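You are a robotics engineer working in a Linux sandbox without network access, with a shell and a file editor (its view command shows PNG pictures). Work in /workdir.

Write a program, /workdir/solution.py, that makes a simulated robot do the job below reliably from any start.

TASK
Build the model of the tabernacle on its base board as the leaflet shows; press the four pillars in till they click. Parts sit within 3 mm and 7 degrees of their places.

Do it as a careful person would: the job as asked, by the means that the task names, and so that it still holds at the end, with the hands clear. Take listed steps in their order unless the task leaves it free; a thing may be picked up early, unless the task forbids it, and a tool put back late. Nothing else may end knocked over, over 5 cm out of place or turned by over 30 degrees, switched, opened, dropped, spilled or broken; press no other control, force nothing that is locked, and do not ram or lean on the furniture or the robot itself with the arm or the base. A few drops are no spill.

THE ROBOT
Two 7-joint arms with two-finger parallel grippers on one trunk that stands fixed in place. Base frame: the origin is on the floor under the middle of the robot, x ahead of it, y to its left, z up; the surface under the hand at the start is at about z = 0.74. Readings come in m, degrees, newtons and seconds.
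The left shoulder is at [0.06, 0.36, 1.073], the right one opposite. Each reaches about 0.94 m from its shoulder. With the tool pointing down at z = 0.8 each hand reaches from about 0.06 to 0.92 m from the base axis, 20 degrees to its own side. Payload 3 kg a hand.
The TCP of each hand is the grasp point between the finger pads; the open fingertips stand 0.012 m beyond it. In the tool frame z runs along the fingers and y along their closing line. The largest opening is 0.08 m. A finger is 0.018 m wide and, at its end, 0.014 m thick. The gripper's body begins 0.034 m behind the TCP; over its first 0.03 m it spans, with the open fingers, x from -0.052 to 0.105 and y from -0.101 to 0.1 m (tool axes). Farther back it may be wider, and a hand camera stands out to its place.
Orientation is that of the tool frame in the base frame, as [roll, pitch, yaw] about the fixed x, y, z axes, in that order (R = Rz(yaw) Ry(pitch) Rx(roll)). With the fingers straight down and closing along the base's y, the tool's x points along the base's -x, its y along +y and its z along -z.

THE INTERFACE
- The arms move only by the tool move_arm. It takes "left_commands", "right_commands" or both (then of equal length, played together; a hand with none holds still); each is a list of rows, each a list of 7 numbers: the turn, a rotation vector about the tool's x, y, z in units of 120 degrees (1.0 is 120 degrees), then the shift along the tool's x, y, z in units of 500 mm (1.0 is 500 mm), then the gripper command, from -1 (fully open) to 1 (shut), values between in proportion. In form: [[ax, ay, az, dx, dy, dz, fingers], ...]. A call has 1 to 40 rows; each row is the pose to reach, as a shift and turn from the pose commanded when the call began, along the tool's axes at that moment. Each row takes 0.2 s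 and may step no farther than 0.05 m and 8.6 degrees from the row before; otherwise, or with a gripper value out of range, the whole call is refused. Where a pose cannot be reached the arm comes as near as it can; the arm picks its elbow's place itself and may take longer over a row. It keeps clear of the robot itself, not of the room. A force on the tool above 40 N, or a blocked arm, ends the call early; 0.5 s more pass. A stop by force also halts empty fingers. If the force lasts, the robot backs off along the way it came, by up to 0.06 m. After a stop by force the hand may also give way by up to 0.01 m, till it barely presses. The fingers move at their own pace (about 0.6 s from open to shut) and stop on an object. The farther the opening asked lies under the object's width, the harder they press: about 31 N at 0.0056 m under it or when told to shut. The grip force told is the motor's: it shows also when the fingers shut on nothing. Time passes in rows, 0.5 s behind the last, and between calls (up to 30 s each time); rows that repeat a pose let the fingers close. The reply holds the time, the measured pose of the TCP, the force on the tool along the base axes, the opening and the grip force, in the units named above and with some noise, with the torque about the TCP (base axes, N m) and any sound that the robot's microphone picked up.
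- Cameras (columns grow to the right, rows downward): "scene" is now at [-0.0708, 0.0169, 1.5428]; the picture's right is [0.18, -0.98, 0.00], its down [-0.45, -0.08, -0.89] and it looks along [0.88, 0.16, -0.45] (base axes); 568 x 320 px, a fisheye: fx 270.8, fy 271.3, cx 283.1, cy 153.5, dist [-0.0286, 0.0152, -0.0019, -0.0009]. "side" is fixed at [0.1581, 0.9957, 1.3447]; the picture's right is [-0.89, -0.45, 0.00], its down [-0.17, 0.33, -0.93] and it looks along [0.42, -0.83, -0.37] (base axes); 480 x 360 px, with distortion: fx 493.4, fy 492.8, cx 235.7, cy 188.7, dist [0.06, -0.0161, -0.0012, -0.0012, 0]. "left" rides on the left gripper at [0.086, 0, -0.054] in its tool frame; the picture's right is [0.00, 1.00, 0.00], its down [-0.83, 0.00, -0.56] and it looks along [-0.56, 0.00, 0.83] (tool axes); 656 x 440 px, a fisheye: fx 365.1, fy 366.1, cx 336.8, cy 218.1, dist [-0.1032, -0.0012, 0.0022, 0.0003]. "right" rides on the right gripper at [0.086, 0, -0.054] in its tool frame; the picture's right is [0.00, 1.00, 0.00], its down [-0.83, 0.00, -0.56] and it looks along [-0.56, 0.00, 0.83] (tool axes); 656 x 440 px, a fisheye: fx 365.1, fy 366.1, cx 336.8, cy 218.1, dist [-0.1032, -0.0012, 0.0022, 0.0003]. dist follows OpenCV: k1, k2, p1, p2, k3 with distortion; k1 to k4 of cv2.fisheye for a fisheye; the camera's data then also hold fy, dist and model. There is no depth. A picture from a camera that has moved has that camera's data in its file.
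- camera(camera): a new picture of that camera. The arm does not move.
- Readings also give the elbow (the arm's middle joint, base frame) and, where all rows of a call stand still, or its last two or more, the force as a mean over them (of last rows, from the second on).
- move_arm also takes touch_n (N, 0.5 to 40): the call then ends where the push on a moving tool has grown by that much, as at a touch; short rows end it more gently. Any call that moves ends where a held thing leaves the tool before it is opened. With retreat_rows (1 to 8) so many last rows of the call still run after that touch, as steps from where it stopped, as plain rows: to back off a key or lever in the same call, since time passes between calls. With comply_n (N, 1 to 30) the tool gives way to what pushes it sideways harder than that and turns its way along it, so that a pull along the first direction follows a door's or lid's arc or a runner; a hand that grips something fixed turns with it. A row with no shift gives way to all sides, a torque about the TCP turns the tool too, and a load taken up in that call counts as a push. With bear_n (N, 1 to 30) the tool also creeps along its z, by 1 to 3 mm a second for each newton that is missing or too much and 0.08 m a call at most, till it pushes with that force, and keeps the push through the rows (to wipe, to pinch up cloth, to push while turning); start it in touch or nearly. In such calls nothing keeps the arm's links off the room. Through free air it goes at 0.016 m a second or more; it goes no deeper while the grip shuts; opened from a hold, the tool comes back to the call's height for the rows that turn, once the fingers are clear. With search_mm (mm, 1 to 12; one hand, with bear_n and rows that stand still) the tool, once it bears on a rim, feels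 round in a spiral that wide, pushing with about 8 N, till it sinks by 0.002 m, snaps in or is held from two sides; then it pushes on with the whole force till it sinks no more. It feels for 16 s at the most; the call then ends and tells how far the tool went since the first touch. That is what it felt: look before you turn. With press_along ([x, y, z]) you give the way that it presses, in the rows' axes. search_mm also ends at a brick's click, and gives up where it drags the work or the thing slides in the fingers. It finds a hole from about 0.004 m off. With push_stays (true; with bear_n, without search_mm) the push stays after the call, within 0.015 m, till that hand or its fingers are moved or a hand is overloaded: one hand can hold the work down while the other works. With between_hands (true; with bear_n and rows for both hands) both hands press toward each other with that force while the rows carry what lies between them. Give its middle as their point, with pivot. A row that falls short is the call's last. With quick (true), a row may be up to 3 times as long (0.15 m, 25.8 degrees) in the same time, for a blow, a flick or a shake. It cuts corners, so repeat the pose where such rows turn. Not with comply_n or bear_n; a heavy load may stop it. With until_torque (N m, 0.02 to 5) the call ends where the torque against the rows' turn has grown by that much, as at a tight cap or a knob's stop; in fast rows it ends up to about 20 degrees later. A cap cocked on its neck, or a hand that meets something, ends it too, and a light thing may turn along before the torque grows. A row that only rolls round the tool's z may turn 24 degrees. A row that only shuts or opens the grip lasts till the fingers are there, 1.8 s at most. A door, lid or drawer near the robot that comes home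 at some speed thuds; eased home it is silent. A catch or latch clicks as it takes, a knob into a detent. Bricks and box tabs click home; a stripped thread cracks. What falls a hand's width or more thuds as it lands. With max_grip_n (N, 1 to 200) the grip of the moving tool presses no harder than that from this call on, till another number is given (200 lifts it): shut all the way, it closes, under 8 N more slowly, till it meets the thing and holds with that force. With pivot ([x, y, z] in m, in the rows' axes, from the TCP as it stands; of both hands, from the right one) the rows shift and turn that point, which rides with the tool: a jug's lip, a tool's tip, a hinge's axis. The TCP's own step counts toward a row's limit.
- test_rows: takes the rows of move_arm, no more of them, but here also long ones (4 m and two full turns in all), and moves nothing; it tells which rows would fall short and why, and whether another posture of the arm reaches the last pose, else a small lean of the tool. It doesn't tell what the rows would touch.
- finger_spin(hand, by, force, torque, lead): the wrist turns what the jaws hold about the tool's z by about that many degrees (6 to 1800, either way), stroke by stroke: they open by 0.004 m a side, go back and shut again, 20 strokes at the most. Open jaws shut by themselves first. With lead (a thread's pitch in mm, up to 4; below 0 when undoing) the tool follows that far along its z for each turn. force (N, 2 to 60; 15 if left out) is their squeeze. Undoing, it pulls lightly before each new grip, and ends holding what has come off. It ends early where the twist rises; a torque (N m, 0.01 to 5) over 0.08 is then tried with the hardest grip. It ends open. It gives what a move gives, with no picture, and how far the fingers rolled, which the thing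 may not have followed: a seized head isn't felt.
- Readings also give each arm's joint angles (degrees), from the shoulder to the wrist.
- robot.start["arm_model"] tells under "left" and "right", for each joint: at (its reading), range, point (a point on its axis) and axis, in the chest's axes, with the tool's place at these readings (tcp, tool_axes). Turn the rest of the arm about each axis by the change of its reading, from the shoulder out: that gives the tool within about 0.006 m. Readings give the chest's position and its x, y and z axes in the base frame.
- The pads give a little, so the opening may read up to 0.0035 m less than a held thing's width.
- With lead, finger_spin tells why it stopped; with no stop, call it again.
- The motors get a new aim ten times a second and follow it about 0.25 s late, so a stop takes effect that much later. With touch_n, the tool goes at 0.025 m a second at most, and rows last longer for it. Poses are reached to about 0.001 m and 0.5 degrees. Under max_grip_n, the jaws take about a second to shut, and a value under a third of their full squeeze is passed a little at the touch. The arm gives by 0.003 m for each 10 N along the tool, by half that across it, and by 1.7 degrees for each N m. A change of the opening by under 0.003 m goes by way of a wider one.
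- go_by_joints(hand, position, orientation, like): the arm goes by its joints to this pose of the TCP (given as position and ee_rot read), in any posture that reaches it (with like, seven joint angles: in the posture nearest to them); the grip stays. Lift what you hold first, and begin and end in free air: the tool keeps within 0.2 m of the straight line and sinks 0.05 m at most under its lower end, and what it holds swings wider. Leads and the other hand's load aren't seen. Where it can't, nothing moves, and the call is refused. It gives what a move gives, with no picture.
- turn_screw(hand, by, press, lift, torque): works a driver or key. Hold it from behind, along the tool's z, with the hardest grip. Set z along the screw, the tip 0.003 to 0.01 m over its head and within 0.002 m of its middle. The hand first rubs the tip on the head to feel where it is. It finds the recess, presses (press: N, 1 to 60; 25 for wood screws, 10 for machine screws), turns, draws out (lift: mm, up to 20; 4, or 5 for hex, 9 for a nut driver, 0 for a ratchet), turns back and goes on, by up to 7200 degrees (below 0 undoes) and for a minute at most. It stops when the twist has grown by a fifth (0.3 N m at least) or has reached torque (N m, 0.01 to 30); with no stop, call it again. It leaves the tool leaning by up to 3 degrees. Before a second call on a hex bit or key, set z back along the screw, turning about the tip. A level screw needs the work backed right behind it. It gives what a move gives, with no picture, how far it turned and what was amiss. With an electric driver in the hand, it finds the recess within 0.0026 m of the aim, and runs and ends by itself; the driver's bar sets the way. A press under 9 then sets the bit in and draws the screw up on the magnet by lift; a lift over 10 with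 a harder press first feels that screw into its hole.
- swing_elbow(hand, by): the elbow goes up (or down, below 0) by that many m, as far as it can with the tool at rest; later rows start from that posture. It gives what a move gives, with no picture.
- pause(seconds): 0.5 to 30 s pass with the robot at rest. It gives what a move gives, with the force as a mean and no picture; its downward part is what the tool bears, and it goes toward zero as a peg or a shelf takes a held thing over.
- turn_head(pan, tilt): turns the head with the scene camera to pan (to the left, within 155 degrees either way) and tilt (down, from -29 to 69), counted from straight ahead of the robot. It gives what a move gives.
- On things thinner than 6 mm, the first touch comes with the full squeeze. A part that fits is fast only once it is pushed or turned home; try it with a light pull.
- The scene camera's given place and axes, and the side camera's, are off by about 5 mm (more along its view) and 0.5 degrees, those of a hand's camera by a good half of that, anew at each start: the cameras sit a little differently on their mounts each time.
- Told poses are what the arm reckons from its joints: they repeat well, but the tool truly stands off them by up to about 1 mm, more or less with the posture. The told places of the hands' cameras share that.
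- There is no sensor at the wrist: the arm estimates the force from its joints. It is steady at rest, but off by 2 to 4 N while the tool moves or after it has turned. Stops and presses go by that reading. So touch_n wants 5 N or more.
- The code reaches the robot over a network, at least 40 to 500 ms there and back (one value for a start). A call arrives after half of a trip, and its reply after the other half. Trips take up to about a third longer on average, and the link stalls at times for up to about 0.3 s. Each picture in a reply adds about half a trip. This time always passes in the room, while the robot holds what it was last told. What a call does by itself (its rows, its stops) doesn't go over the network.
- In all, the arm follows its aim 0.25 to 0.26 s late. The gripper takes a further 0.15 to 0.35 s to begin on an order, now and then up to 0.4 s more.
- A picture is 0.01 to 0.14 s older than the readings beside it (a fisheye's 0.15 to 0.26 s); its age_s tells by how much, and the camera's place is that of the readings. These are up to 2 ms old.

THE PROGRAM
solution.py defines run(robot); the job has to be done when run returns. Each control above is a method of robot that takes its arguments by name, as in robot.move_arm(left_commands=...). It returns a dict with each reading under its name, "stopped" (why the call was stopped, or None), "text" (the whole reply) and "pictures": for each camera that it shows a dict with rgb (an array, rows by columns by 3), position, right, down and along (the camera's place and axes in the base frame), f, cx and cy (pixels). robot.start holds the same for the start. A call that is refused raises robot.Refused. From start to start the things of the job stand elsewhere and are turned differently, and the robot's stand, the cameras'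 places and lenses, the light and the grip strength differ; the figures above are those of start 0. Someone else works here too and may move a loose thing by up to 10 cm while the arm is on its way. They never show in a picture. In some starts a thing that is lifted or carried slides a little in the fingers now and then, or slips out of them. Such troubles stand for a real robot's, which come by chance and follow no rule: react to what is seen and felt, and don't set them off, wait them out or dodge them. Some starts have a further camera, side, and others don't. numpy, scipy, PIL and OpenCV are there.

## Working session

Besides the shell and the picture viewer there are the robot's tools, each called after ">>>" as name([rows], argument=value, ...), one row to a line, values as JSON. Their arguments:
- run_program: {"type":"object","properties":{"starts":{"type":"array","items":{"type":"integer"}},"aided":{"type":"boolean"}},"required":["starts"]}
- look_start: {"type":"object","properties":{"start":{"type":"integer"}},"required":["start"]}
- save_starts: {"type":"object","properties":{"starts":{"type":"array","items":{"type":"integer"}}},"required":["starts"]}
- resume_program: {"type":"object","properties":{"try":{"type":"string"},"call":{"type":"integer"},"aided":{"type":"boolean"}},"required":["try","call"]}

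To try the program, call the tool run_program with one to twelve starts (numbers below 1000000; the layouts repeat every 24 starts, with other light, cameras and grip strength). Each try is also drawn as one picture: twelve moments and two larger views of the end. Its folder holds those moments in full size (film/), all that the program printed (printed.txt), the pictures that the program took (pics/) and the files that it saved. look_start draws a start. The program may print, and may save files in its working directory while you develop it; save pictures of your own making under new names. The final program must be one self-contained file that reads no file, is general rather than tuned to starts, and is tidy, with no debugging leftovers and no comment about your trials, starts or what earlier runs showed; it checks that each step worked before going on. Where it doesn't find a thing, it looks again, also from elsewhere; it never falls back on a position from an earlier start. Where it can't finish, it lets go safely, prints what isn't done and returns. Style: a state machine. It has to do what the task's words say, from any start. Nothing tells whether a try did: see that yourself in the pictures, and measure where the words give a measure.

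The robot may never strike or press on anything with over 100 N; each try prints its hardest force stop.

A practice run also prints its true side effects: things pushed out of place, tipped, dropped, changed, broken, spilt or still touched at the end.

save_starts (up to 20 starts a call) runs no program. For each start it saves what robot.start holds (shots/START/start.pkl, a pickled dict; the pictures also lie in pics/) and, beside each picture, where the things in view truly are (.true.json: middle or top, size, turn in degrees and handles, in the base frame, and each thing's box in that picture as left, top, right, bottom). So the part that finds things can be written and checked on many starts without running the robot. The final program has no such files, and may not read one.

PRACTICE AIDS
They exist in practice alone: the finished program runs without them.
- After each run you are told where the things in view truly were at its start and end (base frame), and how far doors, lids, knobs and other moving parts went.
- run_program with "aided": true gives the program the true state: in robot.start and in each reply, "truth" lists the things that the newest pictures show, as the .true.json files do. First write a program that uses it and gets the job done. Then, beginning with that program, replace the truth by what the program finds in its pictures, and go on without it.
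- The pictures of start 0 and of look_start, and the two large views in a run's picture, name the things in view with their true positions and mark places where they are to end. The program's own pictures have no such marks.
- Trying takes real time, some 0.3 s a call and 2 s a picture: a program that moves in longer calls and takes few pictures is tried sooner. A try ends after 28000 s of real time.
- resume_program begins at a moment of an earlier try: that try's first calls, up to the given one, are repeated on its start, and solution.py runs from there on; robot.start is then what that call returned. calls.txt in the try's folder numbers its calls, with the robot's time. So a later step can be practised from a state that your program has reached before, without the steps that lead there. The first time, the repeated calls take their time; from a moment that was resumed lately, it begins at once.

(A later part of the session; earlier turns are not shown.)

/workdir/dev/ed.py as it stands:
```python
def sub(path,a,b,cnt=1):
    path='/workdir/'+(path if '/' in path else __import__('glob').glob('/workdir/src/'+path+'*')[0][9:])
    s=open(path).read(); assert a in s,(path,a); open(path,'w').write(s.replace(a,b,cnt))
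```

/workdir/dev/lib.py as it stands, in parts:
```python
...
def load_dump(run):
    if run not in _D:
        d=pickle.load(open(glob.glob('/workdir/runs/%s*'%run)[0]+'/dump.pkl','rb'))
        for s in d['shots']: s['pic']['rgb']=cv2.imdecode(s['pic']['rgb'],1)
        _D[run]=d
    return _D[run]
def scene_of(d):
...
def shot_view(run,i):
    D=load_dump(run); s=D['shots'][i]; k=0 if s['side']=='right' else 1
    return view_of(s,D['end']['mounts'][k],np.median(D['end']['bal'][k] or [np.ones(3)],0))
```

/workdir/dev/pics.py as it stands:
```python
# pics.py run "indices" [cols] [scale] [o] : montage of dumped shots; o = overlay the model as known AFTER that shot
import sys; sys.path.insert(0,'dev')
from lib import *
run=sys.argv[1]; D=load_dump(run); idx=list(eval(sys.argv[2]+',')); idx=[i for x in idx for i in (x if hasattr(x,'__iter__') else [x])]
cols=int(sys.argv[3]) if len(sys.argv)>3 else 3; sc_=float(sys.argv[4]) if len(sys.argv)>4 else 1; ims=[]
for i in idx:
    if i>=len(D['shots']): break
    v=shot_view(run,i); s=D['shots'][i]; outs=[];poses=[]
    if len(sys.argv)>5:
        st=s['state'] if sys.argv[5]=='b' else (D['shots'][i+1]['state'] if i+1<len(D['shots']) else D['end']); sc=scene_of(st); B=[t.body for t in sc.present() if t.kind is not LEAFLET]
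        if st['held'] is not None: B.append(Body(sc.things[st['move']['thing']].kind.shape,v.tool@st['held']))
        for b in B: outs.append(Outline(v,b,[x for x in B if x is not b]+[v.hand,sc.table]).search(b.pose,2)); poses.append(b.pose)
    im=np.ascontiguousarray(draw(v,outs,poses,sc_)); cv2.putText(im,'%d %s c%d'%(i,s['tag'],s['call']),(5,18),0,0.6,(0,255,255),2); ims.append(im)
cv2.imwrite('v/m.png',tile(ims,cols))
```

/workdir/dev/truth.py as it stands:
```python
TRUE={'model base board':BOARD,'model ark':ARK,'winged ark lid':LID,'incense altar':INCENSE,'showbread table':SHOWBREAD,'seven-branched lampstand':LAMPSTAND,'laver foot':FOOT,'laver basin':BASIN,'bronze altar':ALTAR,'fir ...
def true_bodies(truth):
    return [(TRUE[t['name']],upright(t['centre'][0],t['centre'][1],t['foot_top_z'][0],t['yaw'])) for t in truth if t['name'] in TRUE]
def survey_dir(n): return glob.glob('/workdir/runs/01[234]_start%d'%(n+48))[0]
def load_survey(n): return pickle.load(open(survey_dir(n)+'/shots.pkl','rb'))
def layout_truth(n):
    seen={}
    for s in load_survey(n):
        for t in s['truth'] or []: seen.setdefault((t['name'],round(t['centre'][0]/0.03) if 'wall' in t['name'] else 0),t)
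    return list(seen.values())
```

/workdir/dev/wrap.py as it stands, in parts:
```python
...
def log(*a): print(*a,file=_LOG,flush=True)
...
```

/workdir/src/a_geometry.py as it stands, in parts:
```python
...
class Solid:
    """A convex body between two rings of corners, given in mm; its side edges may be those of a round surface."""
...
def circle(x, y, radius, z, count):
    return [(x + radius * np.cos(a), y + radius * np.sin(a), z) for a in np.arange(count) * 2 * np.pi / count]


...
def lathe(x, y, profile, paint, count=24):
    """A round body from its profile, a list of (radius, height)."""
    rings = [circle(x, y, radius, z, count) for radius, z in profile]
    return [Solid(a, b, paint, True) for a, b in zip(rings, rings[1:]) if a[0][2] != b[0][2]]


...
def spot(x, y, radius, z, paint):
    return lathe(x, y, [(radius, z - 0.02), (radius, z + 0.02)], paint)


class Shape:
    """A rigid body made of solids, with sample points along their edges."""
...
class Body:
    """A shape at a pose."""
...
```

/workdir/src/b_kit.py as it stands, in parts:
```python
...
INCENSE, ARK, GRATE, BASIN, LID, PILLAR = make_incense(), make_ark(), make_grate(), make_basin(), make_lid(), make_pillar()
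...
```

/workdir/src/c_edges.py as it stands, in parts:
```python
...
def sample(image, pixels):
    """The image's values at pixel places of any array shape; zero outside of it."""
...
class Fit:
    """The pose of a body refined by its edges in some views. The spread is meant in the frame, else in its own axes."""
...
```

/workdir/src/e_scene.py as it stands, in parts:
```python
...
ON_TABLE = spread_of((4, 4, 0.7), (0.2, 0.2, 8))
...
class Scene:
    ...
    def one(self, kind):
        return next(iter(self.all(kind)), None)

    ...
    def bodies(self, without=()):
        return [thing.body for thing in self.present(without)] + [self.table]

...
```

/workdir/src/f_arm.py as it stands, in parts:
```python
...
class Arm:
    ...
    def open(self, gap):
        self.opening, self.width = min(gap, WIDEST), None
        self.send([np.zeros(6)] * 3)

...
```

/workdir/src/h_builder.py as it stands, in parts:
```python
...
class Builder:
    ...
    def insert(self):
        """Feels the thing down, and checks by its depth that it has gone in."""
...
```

>>> run_program(starts=[4,12], aided=true)

```text
start 4: the program ran to its end; ended at 1208 s after 827 calls; force stops 0; side effects: none; picture: runs/017_start4/film.png
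truly, at the start (base frame, m): model base board middle [0.756, -0.157, 0.755], turned -87.0 degrees; model ark middle [0.623, -0.259, 0.752], turned 168.0 degrees; winged ark lid middle [0.603, -0.118, 0.753], turned 15.0 degrees; incense altar middle [0.611, -0.163, 0.757], turned 75.0 degrees; showbread table middle [0.628, -0.008, 0.756], turned 56.0 degrees; seven-branched lampstand middle [0.705, -0.427, 0.764], turned -96.0 degrees; laver foot middle [0.545, 0.126, 0.753], turned 84.0 degrees; laver basin middle [0.842, -0.535, 0.749], turned -110.0 degrees; bronze altar middle [0.804, -0.385, 0.757], turned -13.0 degrees; fire grate middle [0.79, -0.523, 0.754], turned -98.0 degrees; end wall panel middle [0.677, 0.138, 0.783], turned -93.0 degrees; short wall panel middle [0.607, 0.142, 0.783], turned -93.0 degrees; short wall panel middle [0.712, 0.136, 0.783], turned -93.0 degrees; long wall panel middle [0.642, 0.14, 0.783], turned -93.0 degrees; long wall panel middle [0.747, 0.134, 0.783], turned -93.0 degrees; purple veil panel middle [0.782, 0.132, 0.78], turned -93.0 degrees
truly, at the end (base frame, m): model base board middle [0.756, -0.157, 0.755], turned -87.0 degrees; model ark middle [0.75, -0.031, 0.767], turned 93.0 degrees; winged ark lid middle [0.642, -0.031, 0.753], turned 15.0 degrees; incense altar middle [0.754, -0.104, 0.772], turned 93.0 degrees; showbread table middle [0.777, -0.16, 0.771], turned -87.0 degrees; seven-branched lampstand middle [0.737, -0.162, 0.779], turned -88.0 degrees; laver foot middle [0.761, -0.253, 0.768], turned 26.0 degrees; laver basin middle [0.842, -0.535, 0.749], turned -110.0 degrees; bronze altar middle [0.764, -0.305, 0.772], turned 3.0 degrees; fire grate middle [0.764, -0.306, 0.792], turned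 -87.0 degrees; end wall panel middle [0.677, 0.138, 0.783], turned -93.0 degrees; short wall panel middle [0.607, 0.142, 0.783], turned -93.0 degrees; short wall panel middle [0.712, 0.136, 0.783], turned -93.0 degrees; long wall panel middle [0.642, 0.14, 0.783], turned -93.0 degrees; long wall panel middle [0.747, 0.134, 0.783], turned -93.0 degrees; purple veil panel middle [0.782, 0.132, 0.78], turned -93.0 degrees
[272] the grip on the lampstand is not as it should be
[275] the lampstand is not where it was
[365] the laver basin is not between the fingers
[386] the laver basin is not between the fingers
[407] the laver basin is not between the fingers
[428] the laver basin is not between the fingers
[449] the laver basin is not between the fingers
[470] the laver basin is not between the fingers
[491] the laver basin is not between the fingers
[512] the laver basin is not between the fingers
[533] the laver basin is not between the fingers
[553] the laver basin is not between the fingers
[574] the laver basin is not between the fingers
[594] the laver basin is not between the fingers
[615] the laver basin is not between the fingers
[636] the laver basin is not between the fingers
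[657] the laver basin is not between the fingers
[678] the laver basin is not between the fingers
[699] the laver basin is not between the fingers
[720] the laver basin is not between the fingers
[741] the laver basin is not between the fingers
[761] the laver basin is not between the fingers
[782] the laver basin is not between the fingers
[803] the laver basin is not between the fingers
[824] the laver basin is not between the fingers
not done: laver basin, ark lid, pillar, pillar, pillar, pillar, short wall, long wall, end wall, short wall, long wall, red screen, purple veil
calls 827 sim 1208 s real 841 s open seats 13

start 12: the program ran to its end; ended at 992 s after 867 calls; force stops 0; side effects: tb pillar2 is still touched; picture: runs/017_start12/film.png
truly, at the start (base frame, m): model base board middle [0.744, -0.128, 0.755], turned -85.0 degrees; model ark middle [0.568, 0.087, 0.752], turned -70.0 degrees; winged ark lid middle [0.766, -0.421, 0.753], turned 134.0 degrees; incense altar middle [0.559, -0.097, 0.757], turned 55.0 degrees; showbread table middle [0.545, -0.029, 0.756], turned 8.0 degrees; seven-branched lampstand middle [0.835, -0.405, 0.764], turned 169.0 degrees; laver foot middle [0.584, 0.222, 0.753], turned 20.0 degrees; laver basin middle [0.815, -0.473, 0.749], turned 166.0 degrees; bronze altar middle [0.587, -0.203, 0.757], turned 141.0 degrees; fire grate middle [0.619, -0.401, 0.754], turned 71.0 degrees; end wall panel middle [0.719, 0.142, 0.783], turned -84.0 degrees; short wall panel middle [0.649, 0.135, 0.783], turned -84.0 degrees; short wall panel middle [0.754, 0.146, 0.783], turned -84.0 degrees; long wall panel middle [0.684, 0.139, 0.783], turned -84.0 degrees; long wall panel middle [0.789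, 0.15, 0.783], turned -84.0 degrees; purple veil panel middle [0.823, 0.153, 0.78], turned -84.0 degrees
truly, at the end (base frame, m): model base board middle [0.702, -0.129, 0.755], turned -85.0 degrees; model ark middle [0.691, -0.003, 0.767], turned -85.0 degrees; winged ark lid middle [0.691, -0.004, 0.786], turned 95.0 degrees; incense altar middle [0.697, -0.077, 0.772], turned 95.0 degrees; showbread table middle [0.722, -0.13, 0.771], turned 95.0 degrees; seven-branched lampstand middle [0.682, -0.134, 0.779], turned 95.0 degrees; laver foot middle [0.711, -0.225, 0.768], turned 10.0 degrees; laver basin middle [0.711, -0.225, 0.784], turned 173.0 degrees; bronze altar middle [0.715, -0.277, 0.772], turned -175.0 degrees; fire grate middle [0.716, -0.276, 0.792], turned 95.0 degrees; end wall panel middle [0.719, 0.142, 0.783], turned -84.0 degrees; short wall panel middle [0.649, 0.135, 0.783], turned -84.0 degrees; short wall panel middle [0.754, 0.146, 0.783], turned -84.0 degrees; long wall panel middle [0.684, 0.139, 0.783], turned -84.0 degrees; long wall panel middle [0.789, 0.15, 0.783], turned -84.0 degrees; purple veil panel middle [0.823, 0.153, 0.78], turned -84.0 degrees
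[866] a move ended early: the pillar does not go in
not done: pillar, pillar, short wall, long wall, end wall, short wall, long wall, red screen, purple veil
calls 867 sim 992 s real 859 s open seats 9
```

```bash
cd /workdir; sed -n 1,260p runs/017_start12/log.txt | cut -c1-150
```

```text
SURVEY call 0 t 0
   pic 0 call 4
   pic 1 call 8
   pic 2 call 11
   pic 3 call 14
   pic 4 call 17
   pic 5 call 21
   pic 6 call 24
   locate share 0.63
   locate share 0.44
   locate share 0.46
   fit base board  r10 q0.49 [-1.9  2.   1. ] [-0.2 -0.5 -0.6] n3462
   fit base board  r10 q0.26 [ 1.4 -0.8  2.2] [ 0.3  0.3 -0.3] n3312
CALIBRATE call 24 t 38
   pic 7 call 27
   pic 8 call 32
   pic 9 call 37
   pic 10 call 44
   pic 11 call 48
   calibrate 8 [ 0.8 -0.1  0.5 -0.1  0.  -0. ] z 741.8 q 0.82
   pic 12 call 52
   pic 13 call 55
   pic 14 call 60
   pic 15 call 63
   pic 16 call 66
   pic 17 call 69
   pic 18 call 74
   calibrate 10 [ 2.  -2.8 -1.8 -0.1 -0.   0.2] z 740.3 q 0.83
INVENTORY call 74 t 109
   locate share 0.04
   locate share 0.46
   locate share -0.12
   fit panel rack  r10 q0.66 [-0.1  1.4  0. ] [0.  0.  1.2] n496
   locate share 0.38
   locate share 0.54
   locate share 0.29
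   fit pillar holder  r10 q0.71 [-0.6  1.1  0.8] [ 0.   0.  -0.4] n240
   locate share 0.53
   locate share 0.51
   locate share 0.55
   locate share 0.59
   locate share 0.41
   locate share 0.32
   locate share 0.32
   locate share 0.48
   locate share 0.46
CHOOSE call 74 t 109
  => right bronze altar seat cost 0.0 slant 0 open 40/62 at [ 588. -205.  740.] to [ 756.4 -279.   754.7] (0s)
APPROACH call 74 t 109
   pic 19 call 81
   locate share 0.59
   fit bronze altar  r6 q0.82 [1.6 0.  0.9] [0.  0.  0.5] n249
GRASP call 81 t 132
   pic 20 call 85
   fit bronze altar  r6 q0.79 [ 0.  -0.   0.3] [-0.   0.1  0. ] n238
   shut 39.4 for 40.0
CARRY call 89 t 141
   pic 21 call 95
   fit base board  r6 q0.83 [-0.2  0.5  0.2] [-0. -0. -0.] n221
   fit bronze altar hand r4 q0.75 [-0.   0.2 -0.5] [-0.  -0.6  0. ] n166
ALIGN call 95 t 148
   pic 22 call 101
   fit base board  r6 q0.86 [-0.1 -0.2 -0.1] [ 0.  0. -0.] n220
   fit bronze altar hand r4 q0.77 [ 0.4 -0.  -0.2] [-0.   0.1 -0. ] n163
INSERT call 101 t 153
   call 106 move_arm stopped: stopped in row 5 (right hand): the force on the tool changed by as much as was asked; the 
   call 107 move_arm stopped: stopped in row 4 (right hand): the force on the tool changed by as much as was asked; the 
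   feel -> [0.1 0.2 1.7] F [ 0.  -0.1  1.2] gap 39.4
RELEASE call 107 t 160
CHECK call 109 t 163
   pic 23 call 111
   fit base board  r6 q0.91 [-0.   0.  -0.3] [-0. -0.  0.] n228
   fit bronze altar  r6 q0.76 [-0.5 -0.1  1.2] [ 0.2  1.  -0.3] n209
CHOOSE call 111 t 164
  => right laver foot seat cost 2.5 slant 0 open 18/40 at [584. 224. 740.] to [ 752.1 -226.5  754.4] (0s)
APPROACH call 111 t 164
   pic 24 call 117
   locate share 0.52
   fit laver foot  r6 q0.81 [-0.5  0.7 -0.1] [0.  0.  0.3] n107
GRASP call 117 t 173
   pic 25 call 121
   fit laver foot  r6 q0.79 [0.1 0.2 0.4] [-0.  -0.  -0.1] n111
   shut 16.8 for 18.0
CARRY call 126 t 182
   pic 26 call 132
   fit base board  r6 q0.79 [ 0.  -0.1  0.1] [-0.   0.1  0. ] n300
   fit laver foot hand r4 q0.88 [-0.8 -0.2 -0.4] [-0.1 -0.6  0. ] n60
ALIGN call 132 t 189
   pic 27 call 139
   fit base board  r6 q0.81 [ 0.2 -0.1  0.1] [-0.  0. -0.] n258
   fit laver foot hand r4 q0.72 [0.2 0.  0.1] [-0.1 -0.1  0. ] n57
INSERT call 139 t 196
   call 141 move_arm stopped: stopped in row 5 (right hand): the force on the tool changed by as much as was asked; the 
   call 142 move_arm stopped: stopped in row 5 (right hand): the force on the tool changed by as much as was asked; the 
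   call 143 move_arm stopped: stopped in row 4 (right hand): the force on the tool changed by as much as was asked; the 
   feel -> [0.3 1.3 0.8] F [-0.2  0.1  0.4] gap 16.8
RELEASE call 143 t 202
CHECK call 145 t 205
   pic 28 call 147
   fit base board  r6 q0.81 [0.1 0.1 0. ] [0. 0. 0.] n306
   fit laver foot  r6 q0.88 [-0.2  1.3  0.2] [-0.2  0.6 -0. ] n73
CHOOSE call 147 t 206
  => right showbread table seat cost 0.2 slant 0 open 30/52 at [546. -29. 740.] to [ 763.7 -132.3  754.2] (0s)
APPROACH call 147 t 206
   pic 29 call 151
   locate share 0.69
   fit showbread table  r6 q0.78 [-0.3  0.5  0.3] [ 0.   0.  -0.6] n190
GRASP call 151 t 214
   pic 30 call 155
   fit showbread table  r6 q0.74 [0.1 0.4 0.7] [ 0.   0.  -0.3] n195
   shut 29.0 for 30.0
CARRY call 157 t 220
   pic 31 call 163
   fit base board  r6 q0.83 [-0.2  0.2  0.3] [ 0. -0.  0.] n802
   fit showbread table hand r4 q0.71 [ 0.3 -0.3  0.3] [ 0.1  0.8 -0.1] n132
ALIGN call 163 t 228
   pic 32 call 170
   fit base board  r6 q0.77 [-0.1 -0.   0. ] [-0.  -0.1 -0. ] n661
   fit showbread table hand r4 q0.76 [ 0.1 -0.   0. ] [-0.   0.1 -0. ] n134
INSERT call 170 t 234
   call 175 move_arm stopped: stopped in row 4 (right hand): the force on the tool changed by as much as was asked; the 
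   call 176 move_arm stopped: stopped in row 5 (right hand): the force on the tool changed by as much as was asked; the 
   call 177 move_arm stopped: stopped in row 4 (right hand): the force on the tool changed by as much as was asked; the 
   feel -> [0.6 0.5 1.3] F [-0.1 -0.2  0.4] gap 29.0
RELEASE call 177 t 242
CHECK call 179 t 246
   pic 33 call 181
   fit base board  r6 q0.84 [ 0.2 -0.1  0. ] [0.  0.1 0. ] n902
   fit showbread table  r6 q0.82 [ 0.3 -0.2  0.5] [ 2.8 -0.2 -0. ] n142
CHOOSE call 181 t 247
  => right incense altar seat cost 0.0 slant 0 open 16/38 at [559. -98. 740.] to [738.8 -77.9 754.4] (0s)
APPROACH call 181 t 247
   pic 34 call 187
   locate share 0.47
   fit incense altar  r6 q0.86 [ 0.6 -0.2 -0.3] [ 0.   0.  -4.3] n103
GRASP call 187 t 255
   pic 35 call 191
   fit incense altar  r6 q0.84 [ 0.2 -0.2  0.5] [-0.   0.   0.2] n113
   shut 15.1 for 16.0
CARRY call 196 t 265
   pic 36 call 202
   fit base board  r6 q0.85 [ 0.1 -0.2  0.1] [-0.1 -0.  -0.1] n965
   fit incense altar hand r4 q0.82 [-0.8  0.8 -0.6] [-0.3  0.   0.2] n60
ALIGN call 202 t 271
   pic 37 call 209
   fit base board  r6 q0.84 [-0.4  0.1 -0. ] [ 0. -0.  0.] n881
   fit incense altar hand r4 q0.83 [ 0.3 -0.3 -0. ] [ 0.1  0.4 -0. ] n55
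INSERT call 209 t 277
   call 214 move_arm stopped: stopped in row 5 (right hand): the force on the tool changed by as much as was asked; the 
   call 215 move_arm stopped: stopped in row 3 (right hand): the force on the tool changed by as much as was asked; the 
   feel -> [-0.3  0.2  4.1] F [-0.5  0.3 -0.1] gap 15.1
   pic 38 call 218
   fit base board  r6 q0.84 [ 0.1 -0.   0.3] [-0. -0. -0.] n880
   fit incense altar hand r4 q0.83 [-0.1 -0.  -0.1] [ 0.  -0.2  0. ] n57
ALIGN call 218 t 286
   pic 39 call 225
   fit base board  r6 q0.84 [ 0.3  0.1 -0. ] [ 0. -0.  0.] n884
   fit incense altar hand r4 q0.82 [0.1 0.4 0.2] [-0.1  0.1 -0. ] n62
INSERT call 225 t 292
   call 230 move_arm stopped: stopped in row 4 (right hand): the force on the tool changed by as much as was asked; the 
   call 231 move_arm stopped: stopped in row 3 (right hand): the force on the tool changed by as much as was asked; the 
   feel -> [-0.6 -0.   3.5] F [-0.3 -0.1  0.1] gap 15.1
   pic 40 call 234
   fit base board  r6 q0.85 [-0.2  0.  -0.1] [-0. -0.  0.] n885
   fit incense altar hand r4 q0.81 [-0.1 -0.3 -0. ] [ 0.  -0.2 -0. ] n57
ALIGN call 234 t 301
   pic 41 call 241
   fit base board  r6 q0.84 [ 0. -0.  0.] [ 0.  0. -0.] n880
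   fit incense altar hand r4 q0.82 [ 0.2  0.1 -0.1] [ 0.1  0.2 -0.2] n57
INSERT call 241 t 307
   call 246 move_arm stopped: stopped in row 3 (right hand): the force on the tool changed by as much as was asked; the 
   call 247 move_arm stopped: stopped in row 3 (right hand): the force on the tool changed by as much as was asked; the 
   feel -> [ 0.4 -0.1  4.9] F [ 0.   0.  -0.4] gap 15.1
   pic 42 call 250
   fit base board  r6 q0.84 [ 0.  -0.  -0.1] [ 0. -0.  0.] n886
   fit incense altar hand r4 q0.83 [ 0.   0.1 -0. ] [ 0. -0.  0.] n59
ALIGN call 250 t 316
   pic 43 call 257
   fit base board  r6 q0.84 [0.1 0.2 0.1] [ 0. -0. -0.] n884
   fit incense altar hand r4 q0.84 [-0.2 -0.1  0. ] [ 0.1 -0.1  0. ] n59
INSERT call 257 t 322
   call 262 move_arm stopped: stopped in row 6 (right hand): the force on the tool changed by as much as was asked; the 
   call 263 move_arm stopped: stopped in row 4 (right hand): the force on the tool changed by as much as was asked; the 
   feel -> [-1.   0.2  0.8] F [ 0.3  0.  -0.1] gap 15.1
RELEASE call 263 t 329
CHECK call 265 t 332
   pic 44 call 267
   fit base board  r6 q0.86 [-0.2 -0.2 -0.3] [-0. -0.  0.] n997
   fit incense altar  r6 q0.86 [0.3 0.8 0. ] [-0.3 -0.1 -0.6] n70
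CHOOSE call 267 t 333
  => right ark seat cost 1.8 slant 0 open 18/40 at [568.  86. 740.] to [732.4  -4.1 754.1] (0s)
APPROACH call 267 t 333
   pic 45 call 272
   locate share 0.60
   fit ark  r6 q0.68 [ 0.2 -0.7  0.5] [ 0.  -0.   0.7] n195
GRASP call 272 t 342
   pic 46 call 276
   fit ark  r6 q0.69 [0.3 0.1 0.1] [ 0.   0.  -0.1] n202
   shut 17.3 for 18.0
CARRY call 280 t 350
   pic 47 call 286
   fit base board  r6 q0.85 [0.  0.2 0.3] [0.2 0.1 0. ] n727
   fit ark hand r4 q0.70 [-0.4 -0.2  0.1] [ 0.2  0.7 -0.8] n128
   fit ark hand r20 q0.71 [ 0.8 -0.4 -1.3] [-0.  -1.5 -0.8] n127
ALIGN call 286 t 356
   pic 48 call 293
   fit base board  r6 q0.85 [-0.1  0.  -0.2] [-0.  0.  0.] n634
   fit ark hand r4 q0.54 [0.5 0.1 0.4] [ 0.   0.1 -0.4] n122
   fit ark hand r20 q0.64 [-0.8 -0.1  1.7] [0.1 1.3 0.4] n125
   pic 49 call 298
   fit base board  r6 q0.85 [ 0.3  0.1 -0. ] [-0. -0. -0.] n632
   fit ark hand r4 q0.66 [-0.5  0.   0.2] [ 0.1  0.6 -0.5] n122
   fit ark hand r20 q0.67 [-1.4 -0.   0.6] [ 0.   2.5 -0.5] n121
   pic 50 call 305
   fit base board  r6 q0.83 [-0.1 -0.  -0.2] [-0.  0.  0.] n652
   fit ark hand r4 q0.59 [ 0.2  0.  -0. ] [-0.  -0.1 -0.1] n125
   fit ark hand r20 q0.63 [0.6 0.1 0. ] [-0.1 -2.  -0. ] n123
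INSERT call 305 t 373
   call 310 move_arm stopped: stopped in row 6 (right hand): the force on the tool changed by as much as was asked; the 
   feel -> [0.8 0.4 0.3] F [ 0.2 -1.   6.3] gap 17.3
RELEASE call 311 t 380
CHECK call 314 t 384
   pic 51 call 316
   fit base board  r6 q0.84 [0.  0.1 0.4] [ 0.1 -0.  -0. ] n761
   fit ark  r6 q0.68 [ 0.1 -0.2  0.4] [ 1.1 -0.3 -0.4] n163
CHOOSE call 316 t 385
  => right lampstand seat cost 0.7 slant 15 open 4/26 at [ 836. -407.  740.] to [ 724.2 -135.4  754.8] (0s)
APPROACH call 316 t 385
   pic 52 call 322
   locate share 0.63
   fit lampstand  r6 q0.76 [-0.1 -0.2  0.1] [-0.  -0.   1.4] n177
GRASP call 322 t 395
   pic 53 call 326
   fit lampstand  r6 q0.73 [-0.1 -0.   0.1] [ 0.  -0.1 -0.2] n156
   shut 3.6 for 4.0
CARRY call 331 t 405
   pic 54 call 337
   fit base board  r6 q0.88 [ 0.2 -0.5 -0.5] [ 0.1  0.1 -0.1] n585
   fit lampstand hand r4 q0.78 [0.4 0.1 0.4] [-0.1  0.1 -0. ] n80
ALIGN call 337 t 412
   pic 55 call 344
   fit base board  r6 q0.90 [-0.2  0.3  0.1] [-0. -0.  0.] n571
   fit lampstand hand r4 q0.85 [ 0.  -0.4 -0.2] [ 0.1  0.  -0. ] n84
INSERT call 344 t 419
   call 349 move_arm stopped: stopped in row 6 (right hand): the force on the tool changed by as much as was asked; the 
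   call 350 move_arm stopped: stopped in row 4 (right hand): the force on the tool changed by as much as was asked; the 
   feel -> [0.3 0.5 1.3] F [ 0.1 -0.1 -0.1] gap 3.6
RELEASE call 350 t 426
CHECK call 352 t 429
   pic 56 call 354
   fit base board  r6 q0.89 [ 0.2 -0.3 -0.1] [ 0.  0. -0.] n544
   fit lampstand  r6 q0.77 [ 0.9 -0.1  0.1] [ 0.3  0.  -0. ] n108
CHOOSE call 354 t 430
  => right fire grate seat cost 2.1 slant 10 open 16/38 at [ 619. -404.  740.] to [ 756.3 -279.1  776.2] (0s)
APPROACH call 354 t 430
   pic 57 call 360
   locate share 0.27
   fit fire grate  r6 q0.50 [-0.7 -0.4  0.3] [-0.1  0.  -3.2] n175
GRASP call 360 t 438
   pic 58 call 364
```

```bash
cd /workdir; cat > dev/lg.py <<'E'
# lg.py run [from_call] [to_call] [mode]: compact log. mode s = summary, f = full
import sys,glob,re
f=glob.glob('/workdir/runs/%s*'%sys.argv[1])[0]+'/log.txt'
a=int(sys.argv[2]) if len(sys.argv)>2 else 0; b=int(sys.argv[3]) if len(sys.argv)>3 else 10**9; mode=sys.argv[4] if len(sys.argv)>4 else 's'
call=0; out=''
def sq(l): return re.sub(r'\s+',' ',l).replace('[ ','[').replace(' ]',']').replace('-0. ','0 ').replace('0. ','0 ').replace('-0.]','0]').replace('0.]','0]').strip()
for l in open(f):
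    l=l.rstrip(); m=re.match(r'([A-Z_]+) call (\d+)',l)
    if m: call=int(m.group(2))
    if not a<=call<=b: continue
    if 'changed by as much' in l and 'heard' not in l: continue
    l=re.sub(r'stopped: stopped in row.*?(heard|$)',lambda m:('touch ' if 'changed by' in m.group(0) else m.group(0)[9:90]+' ')+m.group(1),l)
    if mode=='f':
        if m: out+='\n'+m.group(1)+' %d'%call
        elif l.startswith('   pic'): out+=' |p'+l.split()[1]
        else: out+=' '+sq(l).replace('fit ','').replace('base board','B')+';'
    else:
        if '=>' in l: w=sq(l); out+='\n%d '%call+re.sub(r' open.*','',w[3:])
        elif 'feel' in l: out+=' '+sq(l)[8:].split(' F')[0]
        elif 'SETBACK' in l or 'REFUSED' in l or 'Error' in l: out+=' !!'+sq(l)
        elif 'heard' in l or 'stopped' in l: out+=' <'+sq(l).replace('move_arm ','').replace('stopped: ','')+'>'
        elif m and m.group(1) in('SEARCH','RECOVER','INSPECT'): out+=' '+m.group(1)+str(call)
print(out)
E
python3 dev/lg.py 017_start12 354; python3 dev/lg.py 017_start12 590 700 f;  python3 dev/lg.py 017_start4 0 370; python3 dev/lg.py 017_start4 260 280 f;  python3 dev/lg.py 017_start4 350 390 f
```

```text
354 right fire grate seat cost 2.1 slant 10 [0.7 0.4 1.4]
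400 right laver basin seat cost 0.3 slant 0 [0.1 0.3 1.7]
441 right ark lid seat cost 0.9 slant 0 [0.9 0.4 1.2]
479 right base board SLIDE cost 4.7 slant 0
499 right pillar seat cost 0.6 slant 5 <call 531 heard: snap> [0.2 1.5 -2.6]
536 right pillar seat cost 0.0 slant 0 [0 0.5 6.3] [-0.2 -0.1 6.2] [0.7 0 6.7] [-0.7 -0.2 6.] [-0.3 1. 6.7] [0.2 -0.5 6.6] [2.3 -0.2 7.5] <call 679 touch heard: snap> [-1.7 -0.2 -1.3]
685 right pillar seat cost 0.0 slant 0 [0.2 0.5 7.] [0.2 0 6.3] [1.1 -0.1 6.9] [-0.6 -0.3 6.1] [0.1 0.6 6.7] [0.2 -0.6 5.5] [2.8 0.4 7.4] [-1.3 -0.4 5.6] [0.7 2.1 6.8] [0.1 -1.4 5.] !!SETBACK a move ended early: the pillar does not go in RECOVER866

INSERT 590 feel -> [0.7 0 6.7] F [-0.1 -0.2 0.6] gap 13.2; |p90 B r6 q0.87 [0 0 0] [0 0 0] n597; pillar hand r4 q0.78 [-0.3 -0.2 -0.1] [0 -0.3 0] n106;
ALIGN 599 |p91 B r6 q0.87 [0 0 0.1] [0 0 0] n588; pillar hand r4 q0.80 [-0.1 0.2 0] [-0.1 -0.1 0] n103;
INSERT 606 feel -> [-0.7 -0.2 6.] F [-0.3 -0.1 0.2] gap 13.2; |p92 B r6 q0.88 [0 -0.2 -0.2] [0 0 0] n594; pillar hand r4 q0.72 [-0.1 0 0] [0.1 -0.3 0] n110;
ALIGN 615 |p93 B r6 q0.87 [-0.2 0 0.2] [0 0 0] n595; pillar hand r4 q0.77 [-0.1 -0.3 0] [0 0.1 0] n103; |p94 B r6 q0.88 [0.2 0.1 -0.3] [0 0 0] n586; pillar hand r4 q0.78 [-0.1 0.1 0] [-0.1 0 0] n104;
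INSERT 626 feel -> [-0.3 1. 6.7] F [0.4 -0.5 0.5] gap 13.2; |p95 B r6 q0.88 [0.1 0 0.2] [0 0 0] n589; pillar hand r4 q0.79 [-0.1 0.2 0] [0 -0.3 0] n101;
ALIGN 635 |p96 B r6 q0.88 [0.1 0 0] [0 0 0] n594; pillar hand r4 q0.73 [0 0.1 0.1] [-0.1 0 0] n109;
INSERT 642 feel -> [0.2 -0.5 6.6] F [-0.3 -0.1 0.4] gap 13.2; |p97 B r6 q0.88 [0.1 -0.1 0] [0 0 0] n587; pillar hand r4 q0.75 [-0.1 0 0.1] [0 -0.5 0] n109;
ALIGN 651 |p98 B r6 q0.86 [-0.2 0 -0.1] [0 0 0] n595; pillar hand r4 q0.79 [0 -0.2 0.1] [0 0.2 0] n103;
INSERT 658 feel -> [2.3 -0.2 7.5] F [0.3 0 0.5] gap 13.2; |p99 B r6 q0.87 [-0.1 0.1 -0.1] [0 0 0] n592; pillar hand r4 q0.81 [0.1 -0.2 0.1] [0 -0.2 0] n103;
ALIGN 667 |p100 B r6 q0.88 [0 -0.2 0] [0 0 0] n578; pillar hand r4 q0.80 [-0.3 0.1 -0.1] [-0.1 -0.1 0] n103;
INSERT 674 call 679 move_arm touch heard: snap; feel -> [-1.7 -0.2 -1.3] F [-2.5 -0.6 5.5] gap 13.2;
PRESS 680
RELEASE 680
CHECK 683 |p101 B r6 q0.89 [-0.4 0.3 -0.1] [0 0 0] n648; pillar r6 q0.69 [-0.6 0 0] [0.3 0.5 0] n90;
CHOOSE 685 => right pillar seat cost 0.0 slant 0 open 12/34 at [605.9 -297.8 742.1] to [648.2 -52.1 758.4] (0s);
APPROACH 685 |p102 pillar holder r12 q0.79 [0.1 -0.4 0.1] [0 0 0.1] n122; pillar r12 q0.43 [0 -0.2 -0.1] [0.2 0 0] n76;
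GRASP 691 |p103 pillar holder r6 q0.81 [0.1 0.2 0.2] [0 0 0.1] n120; pillar r6 q0.67 [0 -0.7 -0.2] [0.2 0 0] n95; shut 13.2 for 12.0;
CARRY 700 |p104 B r6 q0.73 [0.7 0.1 0.4] [0.1 -0.1 0] n733; pillar hand r4 q0.83 [-0.2 0.7 0.1] [-0.5 -0.5 0] n96;

76 right bronze altar seat cost 0.3 slant 0 [0.8 0.2 1.4]
110 right laver foot seat cost 3.4 slant 0 [0.4 0 1.3]
146 right showbread table seat cost 0.7 slant 5 [0.6 0 1.3]
181 right incense altar seat cost 0.0 slant 0 [0.7 -0.5 0.8]
218 right ark seat cost 1.6 slant 10 [0.1 0.2 1.8]
255 right lampstand ASIDE cost 4.5 slant 0 !!SETBACK the grip on the lampstand is not as it should be
272 right lampstand ASIDE cost 4.5 slant 0 !!SETBACK the lampstand is not where it was SEARCH275
281 right lampstand seat cost 0.1 slant 5 [0.6 0.3 1.3]
317 right fire grate seat cost 1.0 slant 0 [0.6 -0.2 1.7]
354 right laver basin seat cost 2.2 slant 15 !!SETBACK the laver basin is not between the fingers SEARCH365

GRASP 261 |p45 lampstand r6 q0.76 [0 -0.3 0.5] [0 0 0.1] n401; shut 3.5 for 31.7; SETBACK the grip on the lampstand is not as it should be;
CHOOSE 272 => right lampstand ASIDE cost 4.5 slant 0 open 32/54 at [704.5 -426.1 740.2] to [567. -230 740] (1s);
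APPROACH 272 |p46 locate share 0.11; lampstand r6 q0.18 [0.9 0.3 0] [0 0 6.9] n169; SETBACK the lampstand is not where it was;
SEARCH 275 |p47 |p48 locate share 0.57;

RELEASE 350
CHECK 352 |p58 B r6 q0.93 [-0.2 0 -0.2] [-0.1 0 0] n206; bronze altar r6 q0.86 [-0.1 0.2 0.4] [0.4 1.1 -0.1] n192; fire grate r6 q0.63 [0.5 -0.9 0.6] [0.8 -1. 0.7] n146;
CHOOSE 354 => right laver basin seat cost 2.2 slant 15 open 32/54 at [842. -535. 740] to [761.5 -253.2 773.3] (0s);
APPROACH 354 |p59 locate share 0.48; laver basin r6 q0.52 [0.2 0.8 0.6] [-0.1 0 -1.9] n230;
GRASP 360 |p60 laver basin r6 q0.26 [0.2 -0.3 -0.1] [0 0 -0.1] n159; SETBACK the laver basin is not between the fingers;
SEARCH 365 |p61 |p62 locate share 0.40;
CHOOSE 375 => right laver basin seat cost 2.2 slant 15 open 32/54 at [843. -535. 740] to [761.5 -253.2 773.3] (0s);
APPROACH 375 |p63 locate share 0.48; laver basin r6 q0.51 [-0.8 0.8 0.7] [0 0 -1.] n231;
GRASP 381 |p64 laver basin r6 q0.27 [-0.1 0 -0.1] [0 0 0.6] n156; SETBACK the laver basin is not between the fingers;
SEARCH 386 |p65 |p66 locate share 0.40;
```

```bash
cd /workdir; export OMP_NUM_THREADS=1 OPENBLAS_NUM_THREADS=1; python3 dev/pics.py 017_start4 "59,60,45,46" 2 1.5 o
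```

```text
(no output)
```

View /workdir/v/m.png

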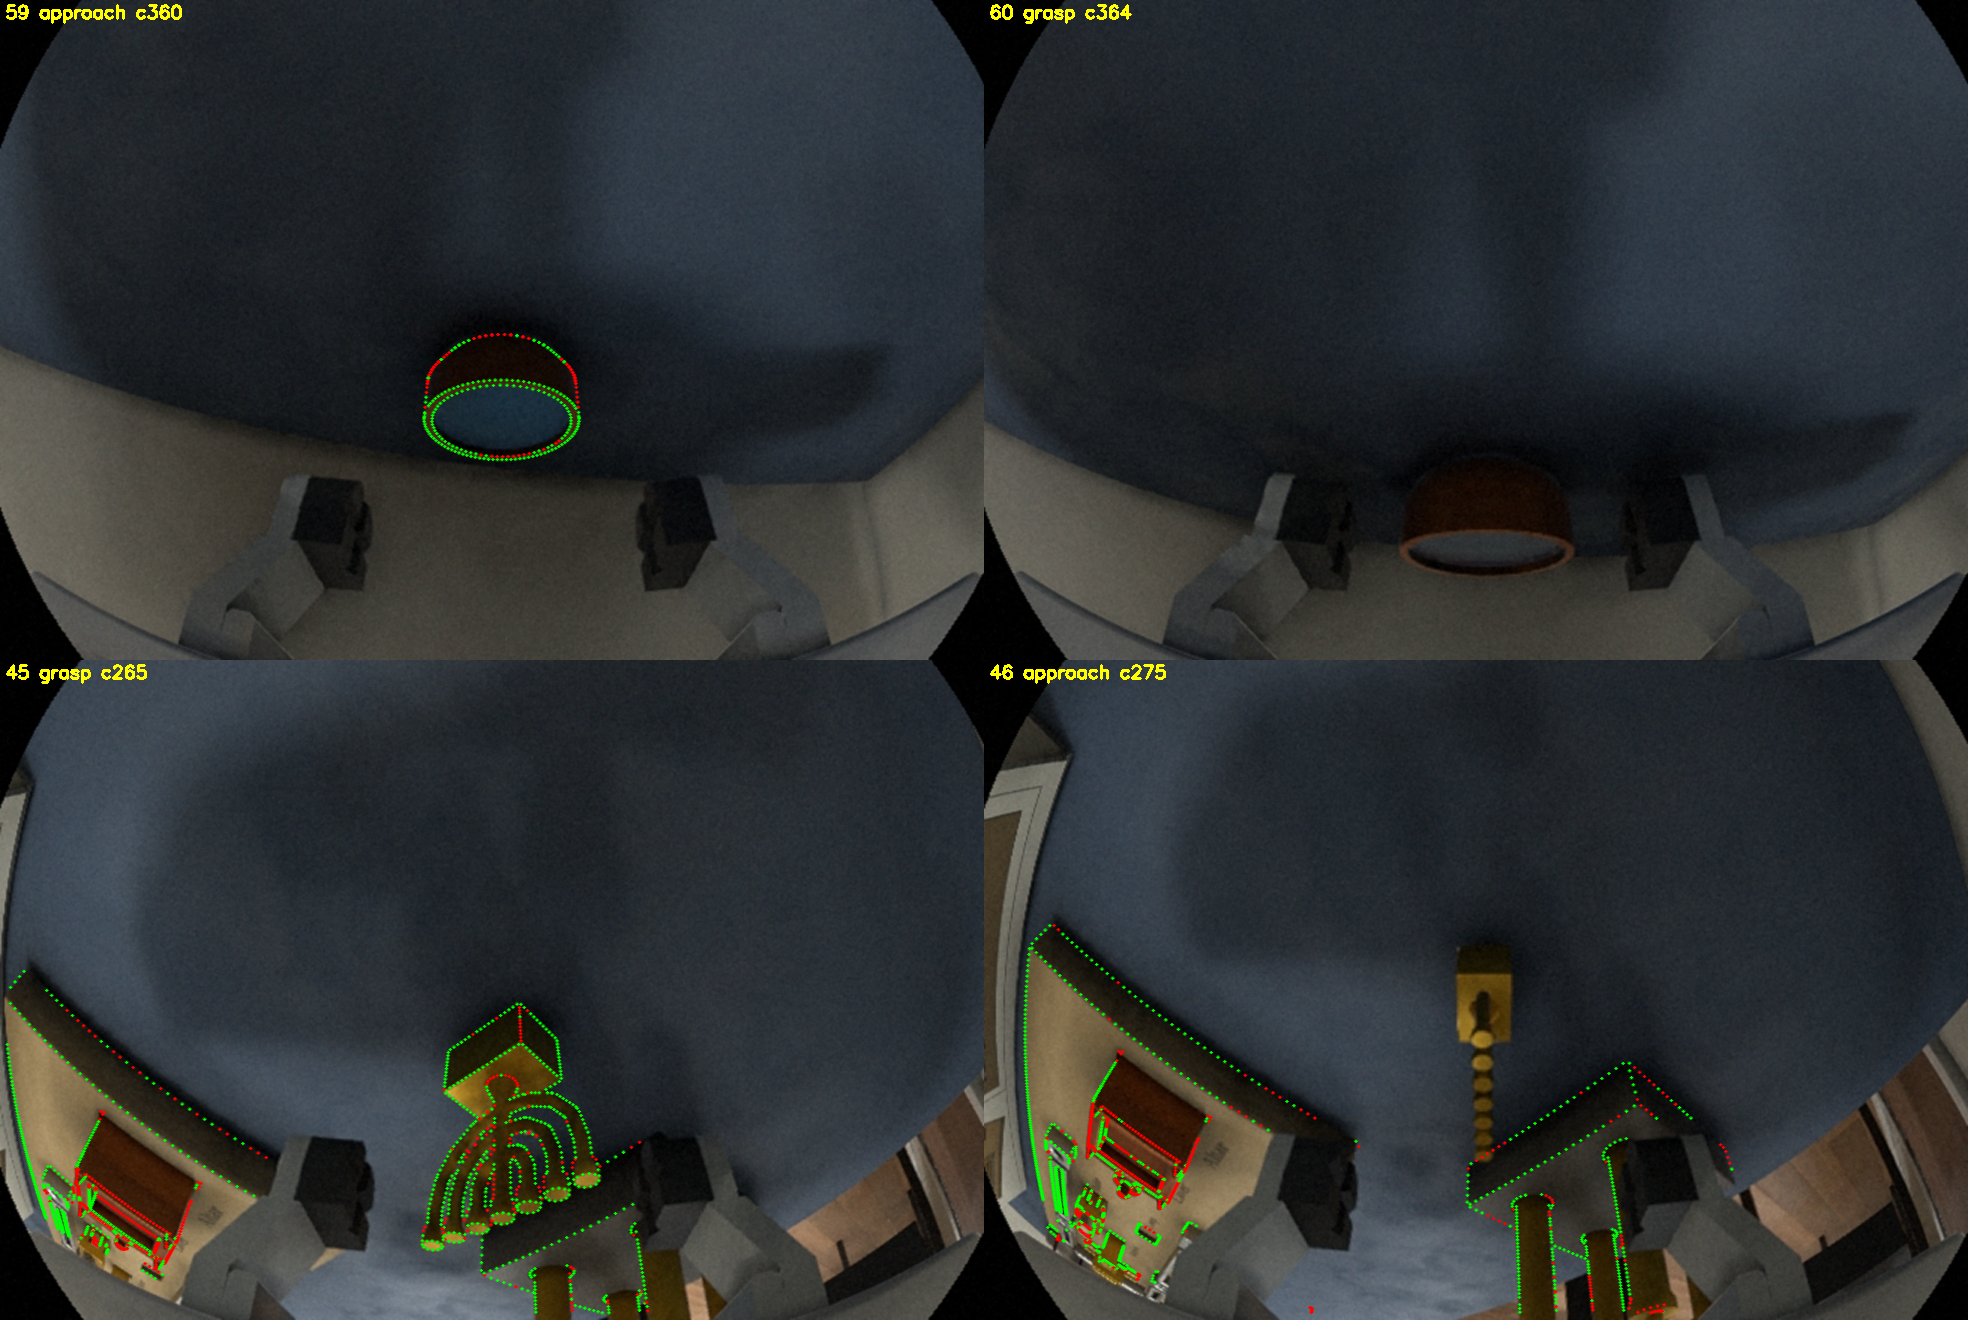

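```bash
cd /workdir; export OMP_NUM_THREADS=1 OPENBLAS_NUM_THREADS=1
python3 - <<'E'
import sys; sys.path.insert(0,'dev')
from ed import sub
sub('a','''def patch(x, y''','''def hoop(inner, outer, z0, z1, paint, count=32):
    a, b, c, d = (circle(0, 0, radius, z, count) for z in (z0, z1) for radius in (outer, inner))
    return [Solid([a[k - 1], a[k], b[k], b[k - 1]], [c[k - 1], c[k], d[k], d[k - 1]], paint) for k in range(count)]


def patch(x, y''')
sub('b',"""(16.1, 8.7), (16.1, 17.6)], 'bronze', 32) + spot(0, 0, 14.5, 17.6, 'water')
""","""(16.1, 8.7), (16.1, 15.8)], 'bronze', 32)
    solids += hoop(14.6, 16.1, 15.8, 17.6, 'bronze') + spot(0, 0, 14.6, 15.8, 'water')
""")
sub('c',"""        self.outer = (owner[1]""","""        self.worth *= np.clip((sample(view.light, pixels[keep]) - 10) / 25, 0.1, 1)
        self.outer = (owner[1]""")
sub('c',"""        dark = (self.rgb.max(2) < 14)""","""        self.light = cv2.blur(self.rgb.max(2), (7, 7))
        dark = (self.rgb.max(2) < 14)""")
E
cat > dev/t8.py <<'E'
import sys; sys.path.insert(0,'dev')
from lib import *
import lib
def basin(w,inner=14.6,top=17.6):
    s=lathe(0,0,[(7.8,0),(13.1,4.2),(16.1,8.7),(16.1,w)],'bronze',32)+hoop(inner,16.1,w,top,'bronze')+spot(0,0,inner,w,'water'); return Shape(s,1.2e-3)
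D=load_dump('017_start12')
idx=[i for i,s in enumerate(D['shots']) if s['state']['move'] and s['state']['things'][s['state']['move']['thing']][0]=='laver basin']
for w in (15,15.8,16.4,17,17.4):
    sh=basin(w); out=[]
    for run,I in (('017_start4',(59,60)),('017_start12',idx[:2]+idx[-1:])):
        for i in I:
            sc=scene_of(load_dump(run)['shots'][i]['state']); t=sc.one(BASIN); v=shot_view(run,i)
            f=Fit([v],Body(sh,t.pose),sc.bodies([t]),ON_TABLE,6); out.append('%.2f'%f.quality)
    print(w,out)
E
python3 dev/t8.py
```

```text
15 ['0.75', '0.32', '0.78', '0.71', '0.49']
15.8 ['0.82', '0.38', '0.81', '0.75', '0.58']
16.4 ['0.72', '0.40', '0.74', '0.70', '0.63']
17 ['0.72', '0.36', '0.81', '0.66', '0.66']
17.4 ['0.72', '0.32', '0.84', '0.65', '0.63']
```

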